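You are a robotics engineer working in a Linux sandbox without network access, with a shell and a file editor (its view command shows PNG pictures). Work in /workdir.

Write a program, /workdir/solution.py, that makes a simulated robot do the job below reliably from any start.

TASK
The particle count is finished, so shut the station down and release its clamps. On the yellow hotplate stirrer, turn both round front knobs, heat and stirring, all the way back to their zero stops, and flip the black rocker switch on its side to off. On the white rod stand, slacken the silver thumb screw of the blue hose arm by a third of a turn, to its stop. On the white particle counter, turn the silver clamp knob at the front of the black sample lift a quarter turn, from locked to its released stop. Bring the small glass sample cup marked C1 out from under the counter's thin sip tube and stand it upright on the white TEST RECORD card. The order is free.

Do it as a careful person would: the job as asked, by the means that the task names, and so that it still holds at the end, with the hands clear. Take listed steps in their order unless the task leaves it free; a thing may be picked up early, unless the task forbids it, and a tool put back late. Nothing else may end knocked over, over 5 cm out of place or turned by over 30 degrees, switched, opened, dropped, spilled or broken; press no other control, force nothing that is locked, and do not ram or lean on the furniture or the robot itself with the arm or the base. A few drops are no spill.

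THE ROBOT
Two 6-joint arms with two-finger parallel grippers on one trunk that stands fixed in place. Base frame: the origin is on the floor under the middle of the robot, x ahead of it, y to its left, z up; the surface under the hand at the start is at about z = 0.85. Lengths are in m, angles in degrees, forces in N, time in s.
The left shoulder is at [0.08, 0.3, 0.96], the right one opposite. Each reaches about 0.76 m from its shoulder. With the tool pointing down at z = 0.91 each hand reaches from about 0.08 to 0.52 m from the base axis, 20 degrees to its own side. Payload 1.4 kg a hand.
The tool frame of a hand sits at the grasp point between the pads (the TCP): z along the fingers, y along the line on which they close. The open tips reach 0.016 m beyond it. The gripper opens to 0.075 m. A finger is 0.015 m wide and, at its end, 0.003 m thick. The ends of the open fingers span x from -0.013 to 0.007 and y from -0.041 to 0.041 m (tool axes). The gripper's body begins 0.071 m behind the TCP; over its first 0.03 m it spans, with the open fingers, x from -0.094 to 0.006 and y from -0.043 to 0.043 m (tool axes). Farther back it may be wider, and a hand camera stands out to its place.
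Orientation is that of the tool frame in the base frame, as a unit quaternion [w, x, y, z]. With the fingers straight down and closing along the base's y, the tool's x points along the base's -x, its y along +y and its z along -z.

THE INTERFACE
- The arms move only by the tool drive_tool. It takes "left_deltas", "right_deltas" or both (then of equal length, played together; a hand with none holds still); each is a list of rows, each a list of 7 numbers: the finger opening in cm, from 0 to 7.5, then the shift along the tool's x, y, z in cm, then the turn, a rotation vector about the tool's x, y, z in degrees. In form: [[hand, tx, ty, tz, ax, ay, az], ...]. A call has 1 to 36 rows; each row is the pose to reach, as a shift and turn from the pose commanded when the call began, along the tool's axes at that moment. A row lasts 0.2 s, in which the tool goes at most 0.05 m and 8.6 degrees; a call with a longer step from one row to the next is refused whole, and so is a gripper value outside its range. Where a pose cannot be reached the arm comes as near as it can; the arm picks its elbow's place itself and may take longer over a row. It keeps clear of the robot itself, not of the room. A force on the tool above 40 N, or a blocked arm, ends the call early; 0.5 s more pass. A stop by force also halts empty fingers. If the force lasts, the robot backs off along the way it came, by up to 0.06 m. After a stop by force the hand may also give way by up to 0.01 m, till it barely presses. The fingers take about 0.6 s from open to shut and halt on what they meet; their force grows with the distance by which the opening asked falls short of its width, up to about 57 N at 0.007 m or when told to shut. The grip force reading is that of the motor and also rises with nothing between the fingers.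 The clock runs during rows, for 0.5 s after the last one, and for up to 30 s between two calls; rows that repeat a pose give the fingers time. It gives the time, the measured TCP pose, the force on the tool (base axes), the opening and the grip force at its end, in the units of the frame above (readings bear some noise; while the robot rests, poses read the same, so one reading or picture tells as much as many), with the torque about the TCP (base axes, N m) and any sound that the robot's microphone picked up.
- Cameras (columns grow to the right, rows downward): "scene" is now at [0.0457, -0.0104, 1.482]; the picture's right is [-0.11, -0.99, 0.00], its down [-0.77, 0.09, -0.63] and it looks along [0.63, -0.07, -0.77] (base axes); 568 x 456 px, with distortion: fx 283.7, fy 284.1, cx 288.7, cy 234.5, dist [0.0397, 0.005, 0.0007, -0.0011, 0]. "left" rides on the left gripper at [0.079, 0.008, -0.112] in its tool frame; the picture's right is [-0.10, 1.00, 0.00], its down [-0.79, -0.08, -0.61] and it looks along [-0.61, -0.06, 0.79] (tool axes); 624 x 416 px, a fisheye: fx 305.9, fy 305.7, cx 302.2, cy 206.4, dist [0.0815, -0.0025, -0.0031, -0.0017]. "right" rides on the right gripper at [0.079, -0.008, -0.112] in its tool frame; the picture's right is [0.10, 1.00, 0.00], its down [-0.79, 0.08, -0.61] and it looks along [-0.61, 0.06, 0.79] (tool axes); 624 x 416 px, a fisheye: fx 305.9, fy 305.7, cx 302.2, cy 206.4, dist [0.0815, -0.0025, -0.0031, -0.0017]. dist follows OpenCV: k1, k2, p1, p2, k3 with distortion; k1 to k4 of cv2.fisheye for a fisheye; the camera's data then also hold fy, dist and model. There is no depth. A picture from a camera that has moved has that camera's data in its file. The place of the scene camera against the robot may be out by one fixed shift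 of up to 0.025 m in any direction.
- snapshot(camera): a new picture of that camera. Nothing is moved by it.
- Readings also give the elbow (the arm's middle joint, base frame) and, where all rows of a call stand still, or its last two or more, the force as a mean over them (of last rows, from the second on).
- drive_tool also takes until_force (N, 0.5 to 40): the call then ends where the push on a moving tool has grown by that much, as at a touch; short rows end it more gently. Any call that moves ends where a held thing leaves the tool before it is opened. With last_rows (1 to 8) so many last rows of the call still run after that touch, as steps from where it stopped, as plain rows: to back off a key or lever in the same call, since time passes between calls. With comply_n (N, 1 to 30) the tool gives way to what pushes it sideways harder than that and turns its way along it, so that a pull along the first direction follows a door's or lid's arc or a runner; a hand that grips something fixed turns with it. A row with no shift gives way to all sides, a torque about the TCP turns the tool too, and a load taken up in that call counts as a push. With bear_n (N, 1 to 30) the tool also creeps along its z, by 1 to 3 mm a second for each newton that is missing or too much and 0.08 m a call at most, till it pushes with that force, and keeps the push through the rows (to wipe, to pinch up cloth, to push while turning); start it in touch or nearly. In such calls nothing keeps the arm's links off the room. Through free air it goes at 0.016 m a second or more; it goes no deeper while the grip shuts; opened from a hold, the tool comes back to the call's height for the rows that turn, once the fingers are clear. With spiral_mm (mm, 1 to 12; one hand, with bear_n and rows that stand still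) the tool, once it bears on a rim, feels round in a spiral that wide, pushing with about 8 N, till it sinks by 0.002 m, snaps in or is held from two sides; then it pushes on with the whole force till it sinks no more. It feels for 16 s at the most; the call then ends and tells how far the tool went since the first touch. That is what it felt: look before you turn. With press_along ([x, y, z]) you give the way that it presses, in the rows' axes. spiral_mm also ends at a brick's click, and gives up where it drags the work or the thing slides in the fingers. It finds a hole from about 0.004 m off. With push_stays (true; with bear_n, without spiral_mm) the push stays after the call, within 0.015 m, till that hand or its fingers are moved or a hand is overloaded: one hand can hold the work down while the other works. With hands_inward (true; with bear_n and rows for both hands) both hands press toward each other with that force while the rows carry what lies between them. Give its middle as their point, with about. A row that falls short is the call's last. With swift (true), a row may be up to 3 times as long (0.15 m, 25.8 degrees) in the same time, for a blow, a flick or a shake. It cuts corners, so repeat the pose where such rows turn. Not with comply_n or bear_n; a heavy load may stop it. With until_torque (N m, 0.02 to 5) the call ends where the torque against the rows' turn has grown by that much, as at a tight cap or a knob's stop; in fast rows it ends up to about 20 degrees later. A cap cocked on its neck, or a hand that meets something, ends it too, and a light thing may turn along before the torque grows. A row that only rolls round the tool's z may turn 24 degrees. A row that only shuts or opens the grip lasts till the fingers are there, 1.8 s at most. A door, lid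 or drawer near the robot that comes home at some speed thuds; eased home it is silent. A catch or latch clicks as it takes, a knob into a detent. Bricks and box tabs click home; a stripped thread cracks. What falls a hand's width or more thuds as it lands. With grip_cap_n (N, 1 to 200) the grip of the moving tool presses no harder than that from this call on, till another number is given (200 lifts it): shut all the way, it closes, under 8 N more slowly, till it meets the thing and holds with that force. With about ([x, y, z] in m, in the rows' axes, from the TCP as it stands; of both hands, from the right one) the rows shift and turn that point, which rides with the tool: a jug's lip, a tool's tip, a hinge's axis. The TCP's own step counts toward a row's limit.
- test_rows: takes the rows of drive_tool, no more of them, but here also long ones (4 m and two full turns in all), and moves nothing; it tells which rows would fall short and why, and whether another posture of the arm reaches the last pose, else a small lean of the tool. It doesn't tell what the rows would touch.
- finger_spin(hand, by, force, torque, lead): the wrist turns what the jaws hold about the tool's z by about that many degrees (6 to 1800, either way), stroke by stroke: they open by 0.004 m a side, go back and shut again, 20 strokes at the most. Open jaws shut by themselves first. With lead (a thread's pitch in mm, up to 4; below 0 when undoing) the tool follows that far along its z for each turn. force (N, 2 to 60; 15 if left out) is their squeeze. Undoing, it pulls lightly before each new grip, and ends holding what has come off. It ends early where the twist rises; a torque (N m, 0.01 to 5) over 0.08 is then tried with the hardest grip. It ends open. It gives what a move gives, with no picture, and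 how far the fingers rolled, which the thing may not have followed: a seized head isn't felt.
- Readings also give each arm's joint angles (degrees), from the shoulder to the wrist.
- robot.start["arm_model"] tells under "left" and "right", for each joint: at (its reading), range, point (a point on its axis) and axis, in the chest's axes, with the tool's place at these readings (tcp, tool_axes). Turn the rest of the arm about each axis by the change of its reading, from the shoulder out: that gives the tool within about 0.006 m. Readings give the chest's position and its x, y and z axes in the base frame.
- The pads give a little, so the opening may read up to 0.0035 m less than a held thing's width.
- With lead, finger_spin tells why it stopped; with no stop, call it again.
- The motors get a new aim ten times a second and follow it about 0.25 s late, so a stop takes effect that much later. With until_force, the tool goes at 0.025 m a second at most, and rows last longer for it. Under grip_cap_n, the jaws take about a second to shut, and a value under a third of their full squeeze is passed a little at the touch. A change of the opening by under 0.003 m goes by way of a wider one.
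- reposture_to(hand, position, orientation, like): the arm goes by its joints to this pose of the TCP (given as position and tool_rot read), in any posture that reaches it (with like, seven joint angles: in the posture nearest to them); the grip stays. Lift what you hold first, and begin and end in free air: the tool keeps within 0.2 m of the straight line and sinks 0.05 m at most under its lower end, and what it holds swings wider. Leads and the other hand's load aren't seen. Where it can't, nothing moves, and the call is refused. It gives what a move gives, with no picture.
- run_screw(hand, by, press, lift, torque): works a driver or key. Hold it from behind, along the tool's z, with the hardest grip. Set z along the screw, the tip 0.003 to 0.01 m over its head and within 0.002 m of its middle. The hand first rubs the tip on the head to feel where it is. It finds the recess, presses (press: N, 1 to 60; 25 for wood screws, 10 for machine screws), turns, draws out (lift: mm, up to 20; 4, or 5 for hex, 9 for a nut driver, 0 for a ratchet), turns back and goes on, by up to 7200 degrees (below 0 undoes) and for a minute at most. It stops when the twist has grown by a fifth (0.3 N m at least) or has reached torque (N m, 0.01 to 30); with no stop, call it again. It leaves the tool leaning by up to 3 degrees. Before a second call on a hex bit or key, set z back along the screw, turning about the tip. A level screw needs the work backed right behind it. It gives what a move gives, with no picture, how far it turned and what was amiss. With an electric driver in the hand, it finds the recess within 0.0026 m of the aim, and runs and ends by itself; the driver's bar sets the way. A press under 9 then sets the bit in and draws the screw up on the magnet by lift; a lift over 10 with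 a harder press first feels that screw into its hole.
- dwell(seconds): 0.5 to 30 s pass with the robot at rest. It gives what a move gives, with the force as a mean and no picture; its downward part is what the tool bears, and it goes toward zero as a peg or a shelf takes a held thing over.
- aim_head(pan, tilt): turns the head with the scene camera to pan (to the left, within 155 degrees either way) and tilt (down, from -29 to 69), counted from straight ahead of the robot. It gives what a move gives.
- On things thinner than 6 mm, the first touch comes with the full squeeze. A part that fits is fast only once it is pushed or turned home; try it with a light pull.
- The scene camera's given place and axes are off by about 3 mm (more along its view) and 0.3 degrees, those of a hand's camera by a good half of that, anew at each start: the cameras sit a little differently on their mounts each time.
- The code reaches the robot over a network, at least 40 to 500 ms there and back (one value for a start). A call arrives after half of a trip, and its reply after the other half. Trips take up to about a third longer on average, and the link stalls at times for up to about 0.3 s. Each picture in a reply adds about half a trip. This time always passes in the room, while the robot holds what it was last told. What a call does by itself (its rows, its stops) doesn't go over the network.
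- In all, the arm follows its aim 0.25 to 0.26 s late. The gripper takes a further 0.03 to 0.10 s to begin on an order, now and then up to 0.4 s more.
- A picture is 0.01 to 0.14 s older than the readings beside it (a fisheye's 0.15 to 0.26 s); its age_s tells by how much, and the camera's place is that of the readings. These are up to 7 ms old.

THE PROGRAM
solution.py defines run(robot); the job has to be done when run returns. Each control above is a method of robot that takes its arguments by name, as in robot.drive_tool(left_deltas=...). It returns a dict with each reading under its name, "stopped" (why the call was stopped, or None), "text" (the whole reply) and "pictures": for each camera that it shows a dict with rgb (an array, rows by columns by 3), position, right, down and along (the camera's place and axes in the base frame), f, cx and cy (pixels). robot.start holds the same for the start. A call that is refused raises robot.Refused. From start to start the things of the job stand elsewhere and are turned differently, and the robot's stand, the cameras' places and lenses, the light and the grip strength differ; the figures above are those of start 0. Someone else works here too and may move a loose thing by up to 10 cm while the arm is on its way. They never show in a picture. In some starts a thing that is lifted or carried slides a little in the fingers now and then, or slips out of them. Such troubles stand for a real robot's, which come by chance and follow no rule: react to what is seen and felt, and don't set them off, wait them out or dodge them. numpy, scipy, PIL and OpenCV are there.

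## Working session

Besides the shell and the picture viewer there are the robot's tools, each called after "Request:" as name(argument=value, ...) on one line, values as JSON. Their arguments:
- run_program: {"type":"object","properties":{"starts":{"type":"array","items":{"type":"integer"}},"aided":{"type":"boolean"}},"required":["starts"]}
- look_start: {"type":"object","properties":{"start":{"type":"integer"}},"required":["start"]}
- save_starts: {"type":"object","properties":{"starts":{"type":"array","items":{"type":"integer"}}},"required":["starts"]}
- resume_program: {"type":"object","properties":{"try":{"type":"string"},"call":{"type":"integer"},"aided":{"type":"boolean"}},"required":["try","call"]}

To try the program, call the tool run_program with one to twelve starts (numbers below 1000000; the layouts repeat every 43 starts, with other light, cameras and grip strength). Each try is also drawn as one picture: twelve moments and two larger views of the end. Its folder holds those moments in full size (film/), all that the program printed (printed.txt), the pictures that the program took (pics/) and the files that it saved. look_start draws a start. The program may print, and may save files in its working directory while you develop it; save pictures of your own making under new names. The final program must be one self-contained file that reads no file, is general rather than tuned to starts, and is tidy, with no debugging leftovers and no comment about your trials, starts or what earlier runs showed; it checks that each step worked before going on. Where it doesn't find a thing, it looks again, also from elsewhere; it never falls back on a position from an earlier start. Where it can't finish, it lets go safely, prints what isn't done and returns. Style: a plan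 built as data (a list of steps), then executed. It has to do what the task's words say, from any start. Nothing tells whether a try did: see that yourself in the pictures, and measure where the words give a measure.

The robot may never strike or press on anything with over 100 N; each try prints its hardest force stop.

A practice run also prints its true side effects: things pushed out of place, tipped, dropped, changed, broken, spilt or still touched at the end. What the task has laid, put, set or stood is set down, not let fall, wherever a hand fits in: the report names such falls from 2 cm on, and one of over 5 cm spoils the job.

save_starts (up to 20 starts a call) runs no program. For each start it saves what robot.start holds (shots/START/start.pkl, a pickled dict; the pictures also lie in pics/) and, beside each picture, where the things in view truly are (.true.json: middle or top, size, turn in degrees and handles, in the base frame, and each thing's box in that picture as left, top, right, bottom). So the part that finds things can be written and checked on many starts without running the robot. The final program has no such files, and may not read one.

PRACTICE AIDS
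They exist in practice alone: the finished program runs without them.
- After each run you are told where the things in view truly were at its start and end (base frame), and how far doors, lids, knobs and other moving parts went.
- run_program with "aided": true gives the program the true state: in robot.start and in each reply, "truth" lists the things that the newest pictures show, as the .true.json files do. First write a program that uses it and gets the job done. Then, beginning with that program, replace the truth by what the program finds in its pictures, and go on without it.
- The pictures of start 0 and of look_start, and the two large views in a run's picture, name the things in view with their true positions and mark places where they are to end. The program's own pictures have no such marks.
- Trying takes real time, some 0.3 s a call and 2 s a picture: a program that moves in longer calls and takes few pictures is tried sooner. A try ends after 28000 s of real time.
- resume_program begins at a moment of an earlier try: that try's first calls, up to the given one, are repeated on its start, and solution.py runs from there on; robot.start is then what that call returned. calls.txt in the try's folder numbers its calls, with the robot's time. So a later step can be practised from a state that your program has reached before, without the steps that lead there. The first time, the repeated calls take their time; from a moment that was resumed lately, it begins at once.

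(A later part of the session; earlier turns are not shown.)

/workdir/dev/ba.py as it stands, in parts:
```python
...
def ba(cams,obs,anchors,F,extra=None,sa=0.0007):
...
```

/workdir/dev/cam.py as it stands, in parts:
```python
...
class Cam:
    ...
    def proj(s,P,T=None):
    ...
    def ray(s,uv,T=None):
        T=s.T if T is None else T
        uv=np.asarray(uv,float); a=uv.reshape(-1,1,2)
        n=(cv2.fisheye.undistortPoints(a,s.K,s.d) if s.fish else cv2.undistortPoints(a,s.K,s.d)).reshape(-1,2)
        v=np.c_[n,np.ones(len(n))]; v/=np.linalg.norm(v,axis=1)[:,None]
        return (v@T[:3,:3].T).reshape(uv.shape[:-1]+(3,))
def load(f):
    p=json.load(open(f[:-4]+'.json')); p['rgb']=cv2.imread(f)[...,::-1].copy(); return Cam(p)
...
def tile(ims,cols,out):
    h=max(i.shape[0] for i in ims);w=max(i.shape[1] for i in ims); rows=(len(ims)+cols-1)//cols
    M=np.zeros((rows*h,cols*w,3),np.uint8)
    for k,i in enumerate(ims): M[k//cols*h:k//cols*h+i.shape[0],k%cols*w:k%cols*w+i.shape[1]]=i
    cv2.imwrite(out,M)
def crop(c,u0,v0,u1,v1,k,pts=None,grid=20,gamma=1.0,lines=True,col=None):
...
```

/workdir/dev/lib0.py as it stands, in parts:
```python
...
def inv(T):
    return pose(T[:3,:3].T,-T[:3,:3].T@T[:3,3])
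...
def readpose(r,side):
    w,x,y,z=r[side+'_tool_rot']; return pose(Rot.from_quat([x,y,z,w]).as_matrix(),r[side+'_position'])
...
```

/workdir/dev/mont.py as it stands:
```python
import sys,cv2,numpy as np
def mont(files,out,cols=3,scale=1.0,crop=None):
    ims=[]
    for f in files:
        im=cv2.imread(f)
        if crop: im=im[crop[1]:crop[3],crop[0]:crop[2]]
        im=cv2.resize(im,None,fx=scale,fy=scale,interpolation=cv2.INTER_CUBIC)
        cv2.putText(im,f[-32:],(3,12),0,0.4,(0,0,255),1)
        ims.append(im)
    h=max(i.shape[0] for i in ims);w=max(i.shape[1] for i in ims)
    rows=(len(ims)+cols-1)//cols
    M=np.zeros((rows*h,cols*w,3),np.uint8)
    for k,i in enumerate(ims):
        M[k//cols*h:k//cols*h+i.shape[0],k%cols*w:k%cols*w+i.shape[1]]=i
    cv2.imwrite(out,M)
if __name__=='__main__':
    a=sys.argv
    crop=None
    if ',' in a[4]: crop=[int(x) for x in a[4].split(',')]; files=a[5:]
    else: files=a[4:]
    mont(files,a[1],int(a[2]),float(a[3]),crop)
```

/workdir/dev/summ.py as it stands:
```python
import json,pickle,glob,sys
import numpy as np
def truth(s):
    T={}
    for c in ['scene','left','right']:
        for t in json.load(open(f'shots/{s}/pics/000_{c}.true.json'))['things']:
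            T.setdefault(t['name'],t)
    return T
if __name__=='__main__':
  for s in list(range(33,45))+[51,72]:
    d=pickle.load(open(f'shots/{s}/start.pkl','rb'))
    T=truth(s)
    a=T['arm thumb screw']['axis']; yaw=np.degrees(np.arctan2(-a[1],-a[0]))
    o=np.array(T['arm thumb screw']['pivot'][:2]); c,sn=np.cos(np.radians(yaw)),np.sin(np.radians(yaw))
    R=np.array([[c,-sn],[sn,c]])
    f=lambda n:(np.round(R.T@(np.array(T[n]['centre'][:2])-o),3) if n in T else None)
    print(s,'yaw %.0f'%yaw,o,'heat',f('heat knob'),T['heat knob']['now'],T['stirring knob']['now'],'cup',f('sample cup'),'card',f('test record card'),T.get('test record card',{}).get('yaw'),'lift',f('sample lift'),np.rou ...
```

```bash
cd /workdir; D=$(ls -d runs/*/ | tail -1); echo $D; cut -c1-210 $D/printed.txt | sed 's/ dp.*dq/ dq/'; ls $D/pics/*.png | xargs -n1 basename | tr '\n' ' '
```

```text
runs/007_start4/
   settle [-0.2  0.   1.8]
   settle [ 0.3  0.5 -0.8]
heat knob grip t=16.4 left dq [-0.09 -0.52 -0.28 -0.3  -0.35  0.05] F [3.2, -1.5, 2.1] M [-0.01, 0.21, 0.02] op 0.0345 15.8
20 t=18.0 left dq [-0.19 -0.68  0.4  -0.92 -0.66  0.69] F [-9.6, 0.5, 0.4] M [0.18, -0.3, 0.03] op 0.0345 16.4
       [(101.4, [0.498, 0.291, 0.901])] []
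40 t=20.3 left dq [-0.25 -0.55  0.18 -0.61 -0.77  0.52] F [-7.6, -0.3, -0.2] M [0.2, -0.24, 0.06] op 0.0345 15.6
       [(81.2, [0.498, 0.291, 0.901])] []
60 t=22.7 left dq [-0.28 -0.59  0.23 -0.61 -0.81  0.41] F [-4.5, 0.5, 0.3] M [-0.08, -0.11, -0.01] op 0.0343 15.2
       [(61.1, [0.498, 0.291, 0.901])] []
80 t=24.8 left dq [-0.2  -0.44  0.08 -0.32 -0.68  0.52] F [-2.5, 0.0, -0.7] M [-0.06, -0.1, -0.09] op 0.0343 16.0
       [(41.2, [0.498, 0.291, 0.901])] []
100 t=26.9 left dq [-0.21 -0.31 -0.05 -0.06 -0.6   0.44] F [-1.0, 1.0, 1.5] M [-0.09, -0.13, -0.04] op 0.0343 15.6
       [(21.1, [0.498, 0.291, 0.901])] []
120 t=29.0 left dq [-0.12 -0.2  -0.46  0.46 -0.47  0.62] F [4.6, 0.1, 1.8] M [-0.01, -0.01, -0.09] op 0.0343 15.4
       [(1.5, [0.498, 0.291, 0.901])] []
140 t=31.0 left dq [-0.34 -0.17 -0.39  0.46 -0.02  2.13] F [1.2, 0.1, 1.6] M [0.07, -0.07, -0.32] op 0.0345 17.1
       [(-0.0, [0.498, 0.291, 0.901])] []
[(0.0, [0.498, 0.291, 0.901])]
   settle [-1.3 -0.2  0.1]
   settle [-1.  -0.2  0. ]
arm thumb screw grip t=51.6 left dq [-0.34 -0.93  0.37 -1.44 -1.14  0.4 ] F [-4.0, 0.9, -0.3] M [-0.11, -0.1, -0.08] op 0.0247 15.5
20 t=53.2 left dq [-0.45 -0.64  0.32 -1.69 -1.75  1.7 ] F [-1.6, -1.1, 1.2] M [0.08, 0.19, -0.15] op 0.0247 16.3
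       [(18.6, [0.606, 0.092, 1.152])] []
40 t=55.4 left dq [-0.53 -0.63  0.15 -1.32 -2.03  1.3 ] F [0.3, -1.7, 2.7] M [0.05, -0.01, -0.14] op 0.0247 16.0
       [(38.7, [0.606, 0.092, 1.151])] []
60 t=57.9 left dq [-0.47  0.45  0.4   1.35 -2.07  0.9 ] F [-2.8, -0.3, -0.9] M [-0.03, -0.05, -0.08] op 0.0245 15.5
       [(56.2, [0.607, 0.092, 1.128])] []
80 t=60.0 left dq [-0.5   0.59  0.29  2.32 -1.8   1.4 ] F [1.9, -2.1, 0.5] M [0.12, 0.09, 0.0] op 0.0245 15.7
       [(75.3, [0.607, 0.091, 1.123])] []
100 t=62.2 left dq [-0.31  0.49  0.58  2.43 -1.11  1.1 ] F [0.4, -0.7, 0.4] M [0.1, -0.06, -0.01] op 0.0245 16.0
       [(95.3, [0.607, 0.09, 1.122])] []
120 t=64.2 left dq [-0.58  0.62  0.24  2.95 -1.18  1.2 ] F [-0.6, -1.3, 0.2] M [0.11, -0.05, -0.01] op 0.0245 16.5
       [(114.4, [0.607, 0.088, 1.121])] []
140 t=66.2 left dq [-0.51  0.64  0.56  2.31 -0.21  1.8 ] F [-2.9, 0.5, -1.7] M [0.22, 0.0, 0.01] op 0.0245 16.7
       [(120.0, [0.608, 0.087, 1.123])] []
[(118.3, [0.609, 0.09, 1.084])]
   settle [-1.7  0.4 -0.2]
   settle [0.4 0.1 0.8]
sw0 t=84.8 left dq [ 0.16 -0.9   0.79  0.08  0.19  0.34] F [-3.9, -0.3, 0.4] M [-0.02, 0.01, -0.04] op 0.0 0.1
       [(13.0, [0.625, 0.361, 0.902])] []
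sw1 t=86.5 left dq [ 0.22 -0.69  0.39  0.26  0.    0.42] F [-0.3, 0.8, 1.0] M [-0.08, 0.04, -0.08] op 0.0 0.0
       [(12.3, [0.625, 0.361, 0.902])] []
sw2 t=88.1 left dq [ 0.38 -0.48  0.1   0.12 -0.18  0.5 ] F [2.1, 2.0, 1.3] M [-0.04, 0.11, -0.04] op 0.0 0.1
       [(8.5, [0.625, 0.361, 0.902])] []
sw3 t=89.8 left dq [ 0.55 -0.29 -0.07 -0.13 -0.27  0.48] F [3.6, 2.6, 1.5] M [-0.03, 0.09, -0.07] op 0.0 0.0
       [(-1.4, [0.625, 0.361, 0.902])] []
sw4 t=91.4 left dq [ 0.71 -0.1  -0.22 -0.29 -0.45  0.56] F [4.9, 3.6, 1.8] M [-0.06, 0.08, -0.08] op 0.0 0.0
       [(-13.0, [0.626, 0.361, 0.902])] []
sw5 t=93.1 left dq [ 0.98 -0.02 -0.16 -0.66 -0.72  0.64] F [5.3, 4.0, 0.7] M [-0.05, 0.06, -0.06] op 0.0 0.0
       [(-13.0, [0.626, 0.361, 0.902])] []
   settle [1.1 0.3 2.3]
   settle [1.7 0.5 2.7]
sw0 t=101.6 left dq [ 0.21 -0.76  0.11  0.18  0.15  0.35] F [0.9, 0.0, 2.5] M [-0.05, 0.04, -0.04] op 0.0 0.0
       [(-12.5, [0.626, 0.361, 0.902])] []
sw1 t=103.2 left dq [ 0.19 -0.56  0.03  0.25  0.17  0.44] F [2.4, 1.6, 2.2] M [-0.07, 0.05, -0.04] op 0.0 0.1
       [(-12.5, [0.626, 0.361, 0.902])] []
sw2 t=104.8 left dq [ 0.46 -0.36 -0.15  0.21 -0.1   0.44] F [2.0, 2.0, 0.9] M [-0.09, 0.04, -0.05] op 0.0 0.0
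       [(-12.5, [0.626, 0.361, 0.902])] []
sw3 t=106.5 left dq [ 0.64 -0.17 -0.2  -0.14 -0.38  0.53] F [3.7, 3.3, 0.5] M [-0.08, 0.06, -0.03] op 0.0 0.1
       [(-12.6, [0.626, 0.361, 0.902])] []
sw4 t=108.2 left dq [ 0.91 -0.08 -0.14 -0.5  -0.75  0.52] F [5.0, 3.5, 1.5] M [-0.07, 0.07, -0.08] op 0.0 0.1
       [(-12.6, [0.626, 0.361, 0.902])] []
sw5 t=109.9 left dq [ 1.09 -0.11 -0.07 -0.77 -1.12  0.71] F [4.1, 3.5, 0.2] M [-0.04, 0.0, -0.01] op 0.0 0.1
       [(-12.6, [0.626, 0.361, 0.902])] []
000_left.png 000_right.png 000_scene.png 006_left.png 011_left.png 015_left.png 017_left.png 019_left.png 022_left.png 024_left.png 026_left.png 029_left.png 032_left.png 037_left.png 042_left.png 046_left.png 048_left.png 051_left.png 053_left.png 055_left.png 058_left.png 060_left.png 064_left.png 069_left.png 074_left.png 076_left.png 078_left.png 081_left.png 083_left.png 085_left.png 087_left.png 090_left.png 095_left.png 097_left.png 099_left.png 102_left.png 104_left.png 106_left.png 108_left.png 111_left.png 113_left.png 118_left.png 121_left.png 123_left.png 
```

```bash
cd /workdir; cd runs/007_start4/pics; python3 ../../../dev/mont.py ../../../view/a.png 3 0.9 011_left.png 032_left.png 042_left.png 060_left.png 064_left.png 085_left.png 111_left.png 113_left.png ../film/$(ls ../film | tail -1); ls ../film; python3 ../../../dev/mont.py ../../../view/b.png 3 2 150,0,450,250 118_left.png 121_left.png 123_left.png
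```

```text
00_0s.png
01_12s.png
02_25s.png
03_39s.png
04_52s.png
05_64s.png
06_77s.png
07_88s.png
08_99s.png
09_112s.png
10_127s.png
11_134s.png
```

View /workdir/view/a.png

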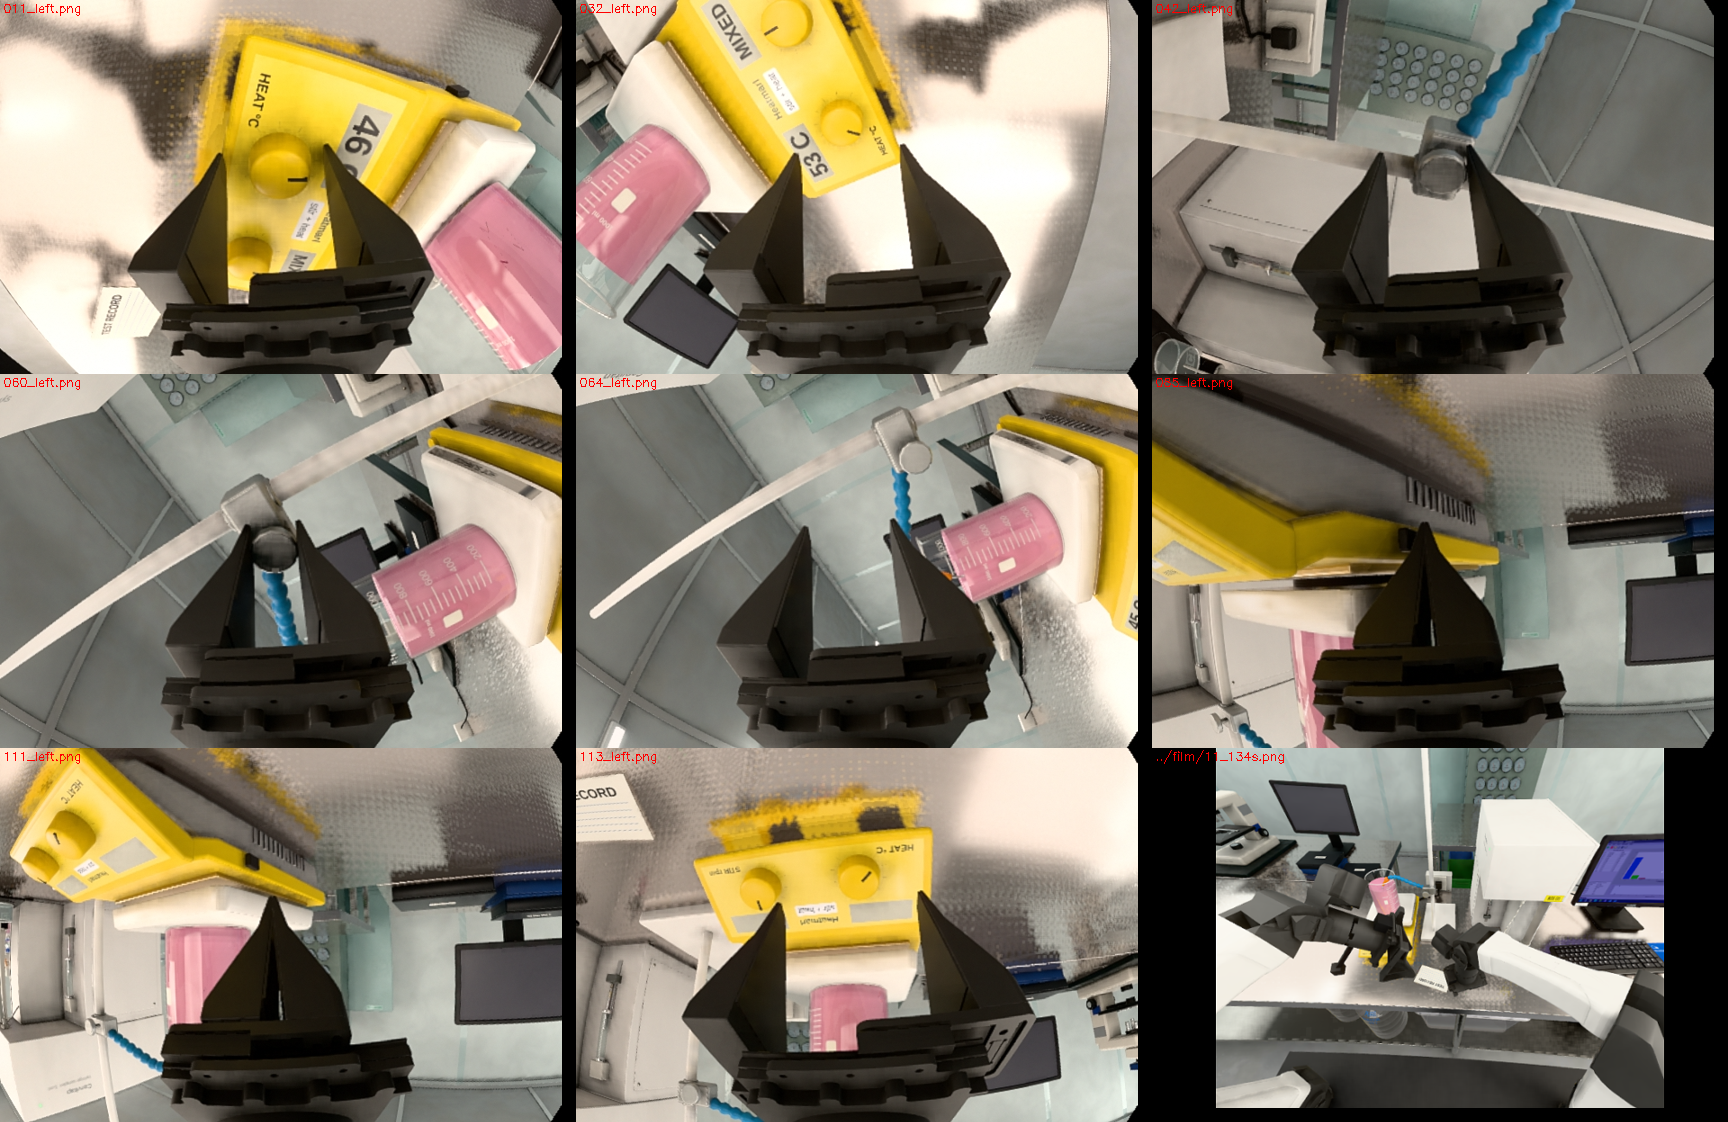

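View /workdir/view/b.png

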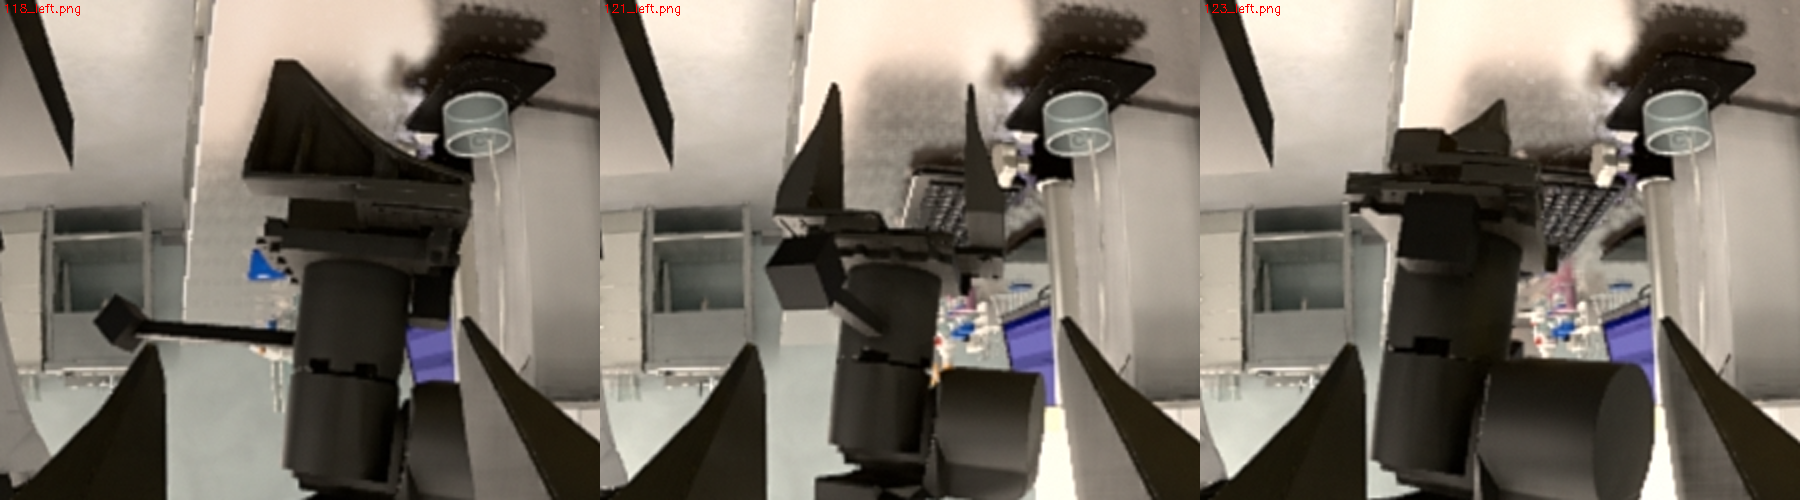

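```bash
cd /workdir; cat > dev/t8.py <<'E'
from ba import *
log=pickle.load(open('runs/007_start4/log.pkl','rb'))
d='runs/007_start4/pics/'
def plan(c,F,o,a,b,n,px):
    i,j=np.meshgrid(np.arange(n[0]),np.arange(n[1])); Q=np.array(o)+i[...,None]*px*np.array(a)+j[...,None]*px*np.array(b)
    uv=c.proj(Q@F[:3,:3].T+F[:3,3]).astype(np.float32); src=(255*(c.rgb[...,::-1]/255.)**.6).astype(np.uint8)
    im=cv2.remap(src,uv[...,0],uv[...,1],cv2.INTER_CUBIC); im[::40,::4]=(0,0,255); im[::4,::40]=(0,0,255); return im
R=[l for l in log if l[0]=='right']
for l in R[-5:]: print(l[2]['time'],l[2]['right_joint angles'])
T1=[readpose(l[2],'right') for l in R if abs(l[2]['right_joint angles'][6]-17)<3][-1]
T2=[readpose(l[2],'right') for l in R if abs(l[2]['right_joint angles'][6]-102)<3][-1]
c1=load(d+'118_left.png');c2=load(d+'121_left.png')
print((inv(T1)@c1.T)[:3,3],(inv(T2)@c2.T)[:3,3])
tile([plan(c1,T1,[0.12,0.045,0.04],[-1,0,0],[0,0,-1],(560,560),0.0005),plan(c1,T1,[0.12,0.0,0.04],[-1,0,0],[0,0,-1],(560,560),0.0005),plan(c2,T2,[0,-0.14,0.04],[0,1,0],[0,0,-1],(560,560),0.0005)],3,'view/a.png')
from summ import truth
ims=[]
for s,box in [(29,(0,60,568,330)),(2,(130,20,568,290))]:
    ims.append(crop(load(f'shots/{s}/pics/000_scene.png'),*box,2.5,lines=False,grid=40))
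tile(ims,1,'view/b.png')
E
python3 dev/t8.py
```

```text
3.5 [0.4, 4.0, 0.0, 100.3, 76.0, 89.5, -0.2]
120.3 [18.2, 3.3, 0.0, 85.9, 72.0, 89.4, -1.1]
122.7 [37.6, 18.3, 0.0, 84.4, 67.8, 92.7, 17.0]
127.1 [32.4, 7.7, 0.0, 99.8, 63.2, 92.5, 101.8]
133.8 [46.5, 13.3, 0.0, 92.6, 65.2, 94.3, -63.0]
[-0.0727  0.3107 -0.1443] [ 0.3088  0.0702 -0.1528]
```

View /workdir/view/a.png

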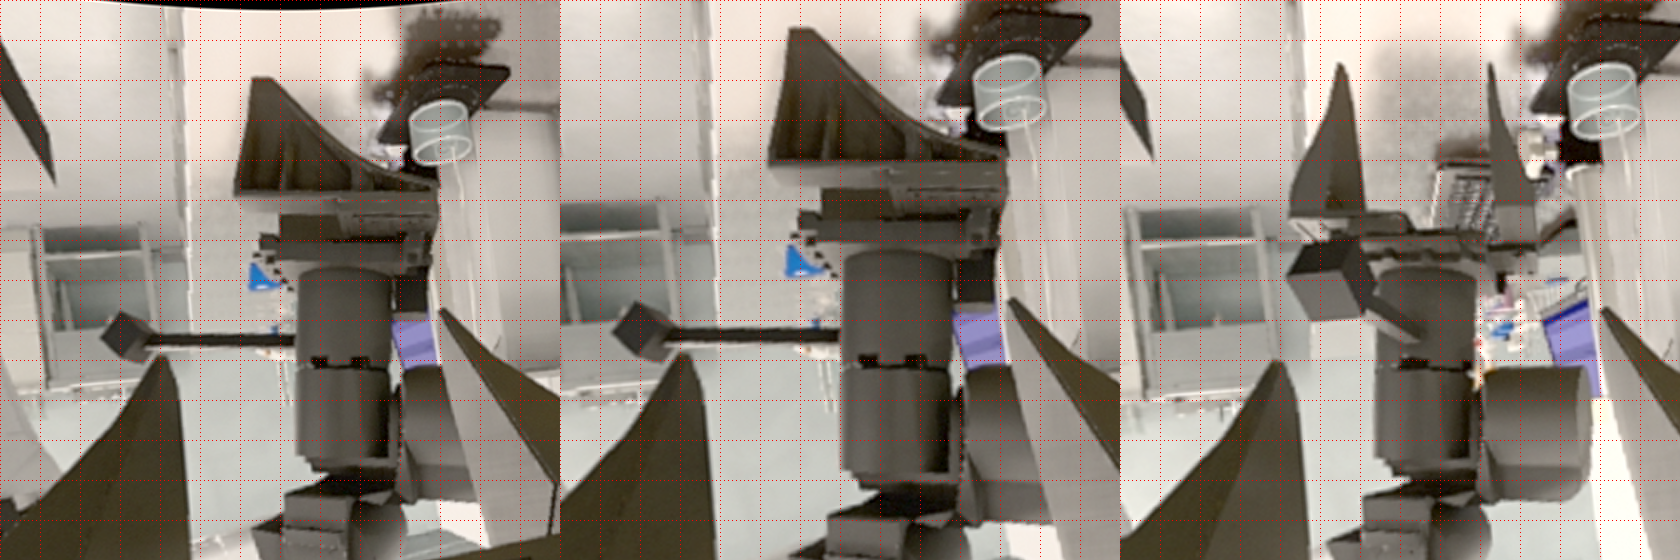

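View /workdir/view/b.png

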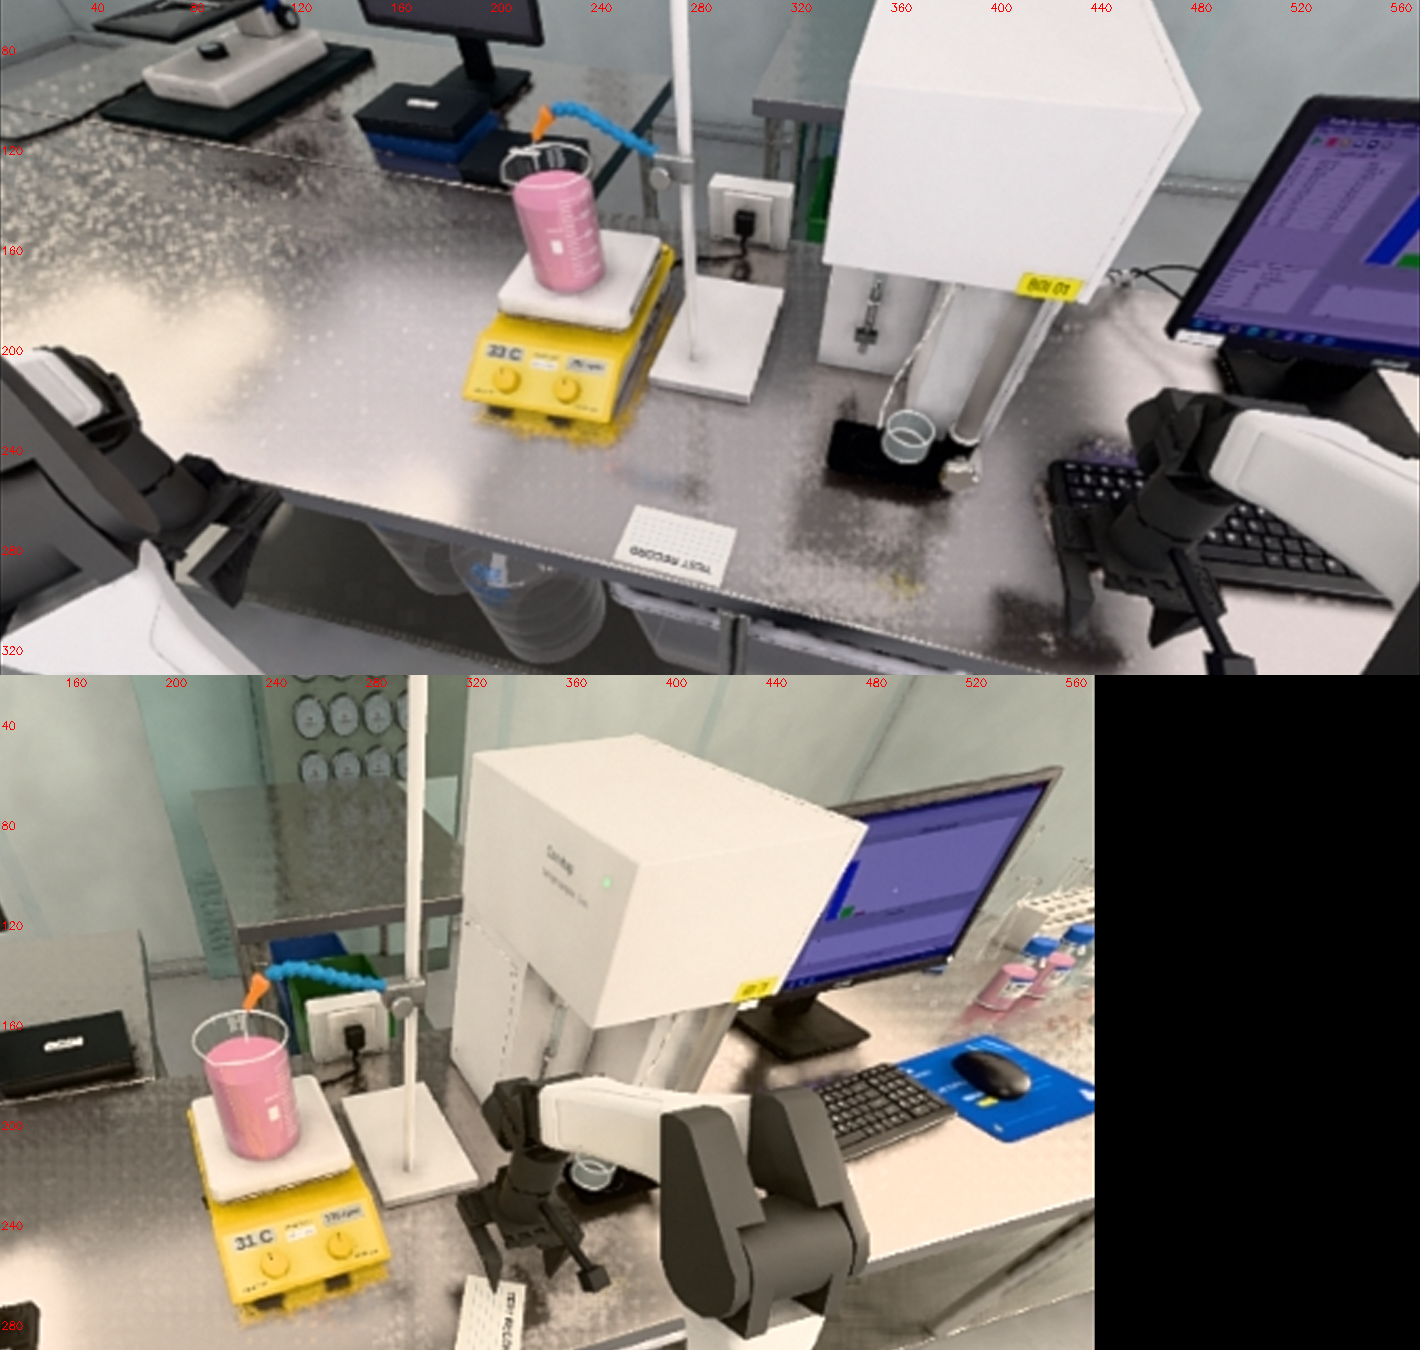

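```bash
cd /workdir; cat > dev/t9.py <<'E'
from ba import *
cams={1:load('shots/29/pics/000_scene.png'),2:load('shots/2/pics/000_scene.png')}
cams[1].T[:3,3]-=[0.67,0.242,0.85]; cams[2].T[:3,3]-=[0.62,-0.208,0.85]
cv={1:lambda x,y:((x-.75)/2.5,60+(y-.75)/2.5),2:lambda x,y:(130+(x-.75)/2.5,20+(y-675.75)/2.5)}
o=dict(fbl={1:(824,262),2:(595,1027)},fbr={1:(1086,303),2:(781,992)},ftl={1:(851,77),2:(640,863)},ftr={1:(1198,110),2:(867,826)},label={1:(1050,287),2:(756,989)},
ht={1:(505,380),2:(275,1266)},st={1:(567,390),2:(341,1247)},sc={1:(659,179),2:(402,1007)},noz={1:(542,123),2:(257,991)},star={1:(960,477)},bfl={1:(648,377),2:(388,1200)},bfr={1:(748,395),2:(480,1183)},brr={1:(783,289),2:(425,1084)},mon={1:(1168,330),2:(735,1010)})
obs={n:{k:np.array(cv[k](*p)) for k,p in v.items()} for n,v in o.items()}
an=dict(ht=np.array([-.126,.199,.059]),st=np.array([-.1225,.115,.059]),sc=np.array([-.019,0,.302]),noz=np.array([.0215,.145,.32]),star=np.array([-.136,-.386,.052]),bfl=np.array([-.0375,.035,.024]))
Ts,P=ba(cams,obs,an,np.eye(4),sa=0.001)
def onz(k,x,y,z):
    d=cams[k].ray(np.array(cv[k](x,y)),Ts[k]); o=Ts[k][:3,3]; return (o+d*(z-o[2])/d[2]).round(3)
print('kbd',onz(1,1050,462,0.03),'body',onz(1,818,362,0),onz(1,893,376,0),'edge',onz(1,240,478,0),onz(1,1040,668,0),'rtl',onz(2,475,753,P['ftl'][2]),'monfoot',onz(1,1222,365,0.01),'box',onz(1,460,180,0),'socket',onz(1,720,240,0))
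E
python3 dev/t9.py
```

```text
fbl      [-100.6 -189.8  285.4] [0.3, 0.4]
fbr      [-103.3 -423.3  281.4] [0.4, 0.5]
ftl      [ -98.8 -189.7  442.8] [0.7, 0.9]
ftr      [ -97.1 -427.2  438.8] [0.1, 0.2]
label    [ -97.6 -391.1  288.8] [0.3, 0.3]
ht       [-126.   198.8   58.8] [0.8, 0.3]
st       [-122.6  114.9   58.8] [1.0, 0.6]
sc       [-19.    0.  301.9] [0.3, 0.1]
noz      [ 21.7 145.3 320.9] [1.6, 1.3]
star     [-136.  -385.7   51.9] [1.7]
bfl      [-37.6  34.7  23.9] [1.1, 1.6]
bfr      [ -40.4 -109.4   19.2] [0.5, 0.5]
brr      [ 205.2 -112.4   19.6] [0.0, 0.0]
mon      [ 103.6 -607.5  115.7] [0.1, 0.2]
1 dR(base) [ 0.3 -0.6 -0.5] dcam [ 6.6 -2.7  0.8]
2 dR(base) [ 0.4 -1.   0.1] dcam [ 1.9  1.1 -2.6]
kbd [-0.07  -0.491  0.03 ] body [ 0.071 -0.192  0.   ] [ 0.068 -0.301  0.   ] edge [-0.312  0.471  0.   ] [-0.319 -0.472  0.   ] rtl [ 0.294 -0.201  0.443] monfoot [ 0.188 -0.743  0.01 ] box [0.42  0.583 0.   ] socket [0.346 0.028 0.   ]
```

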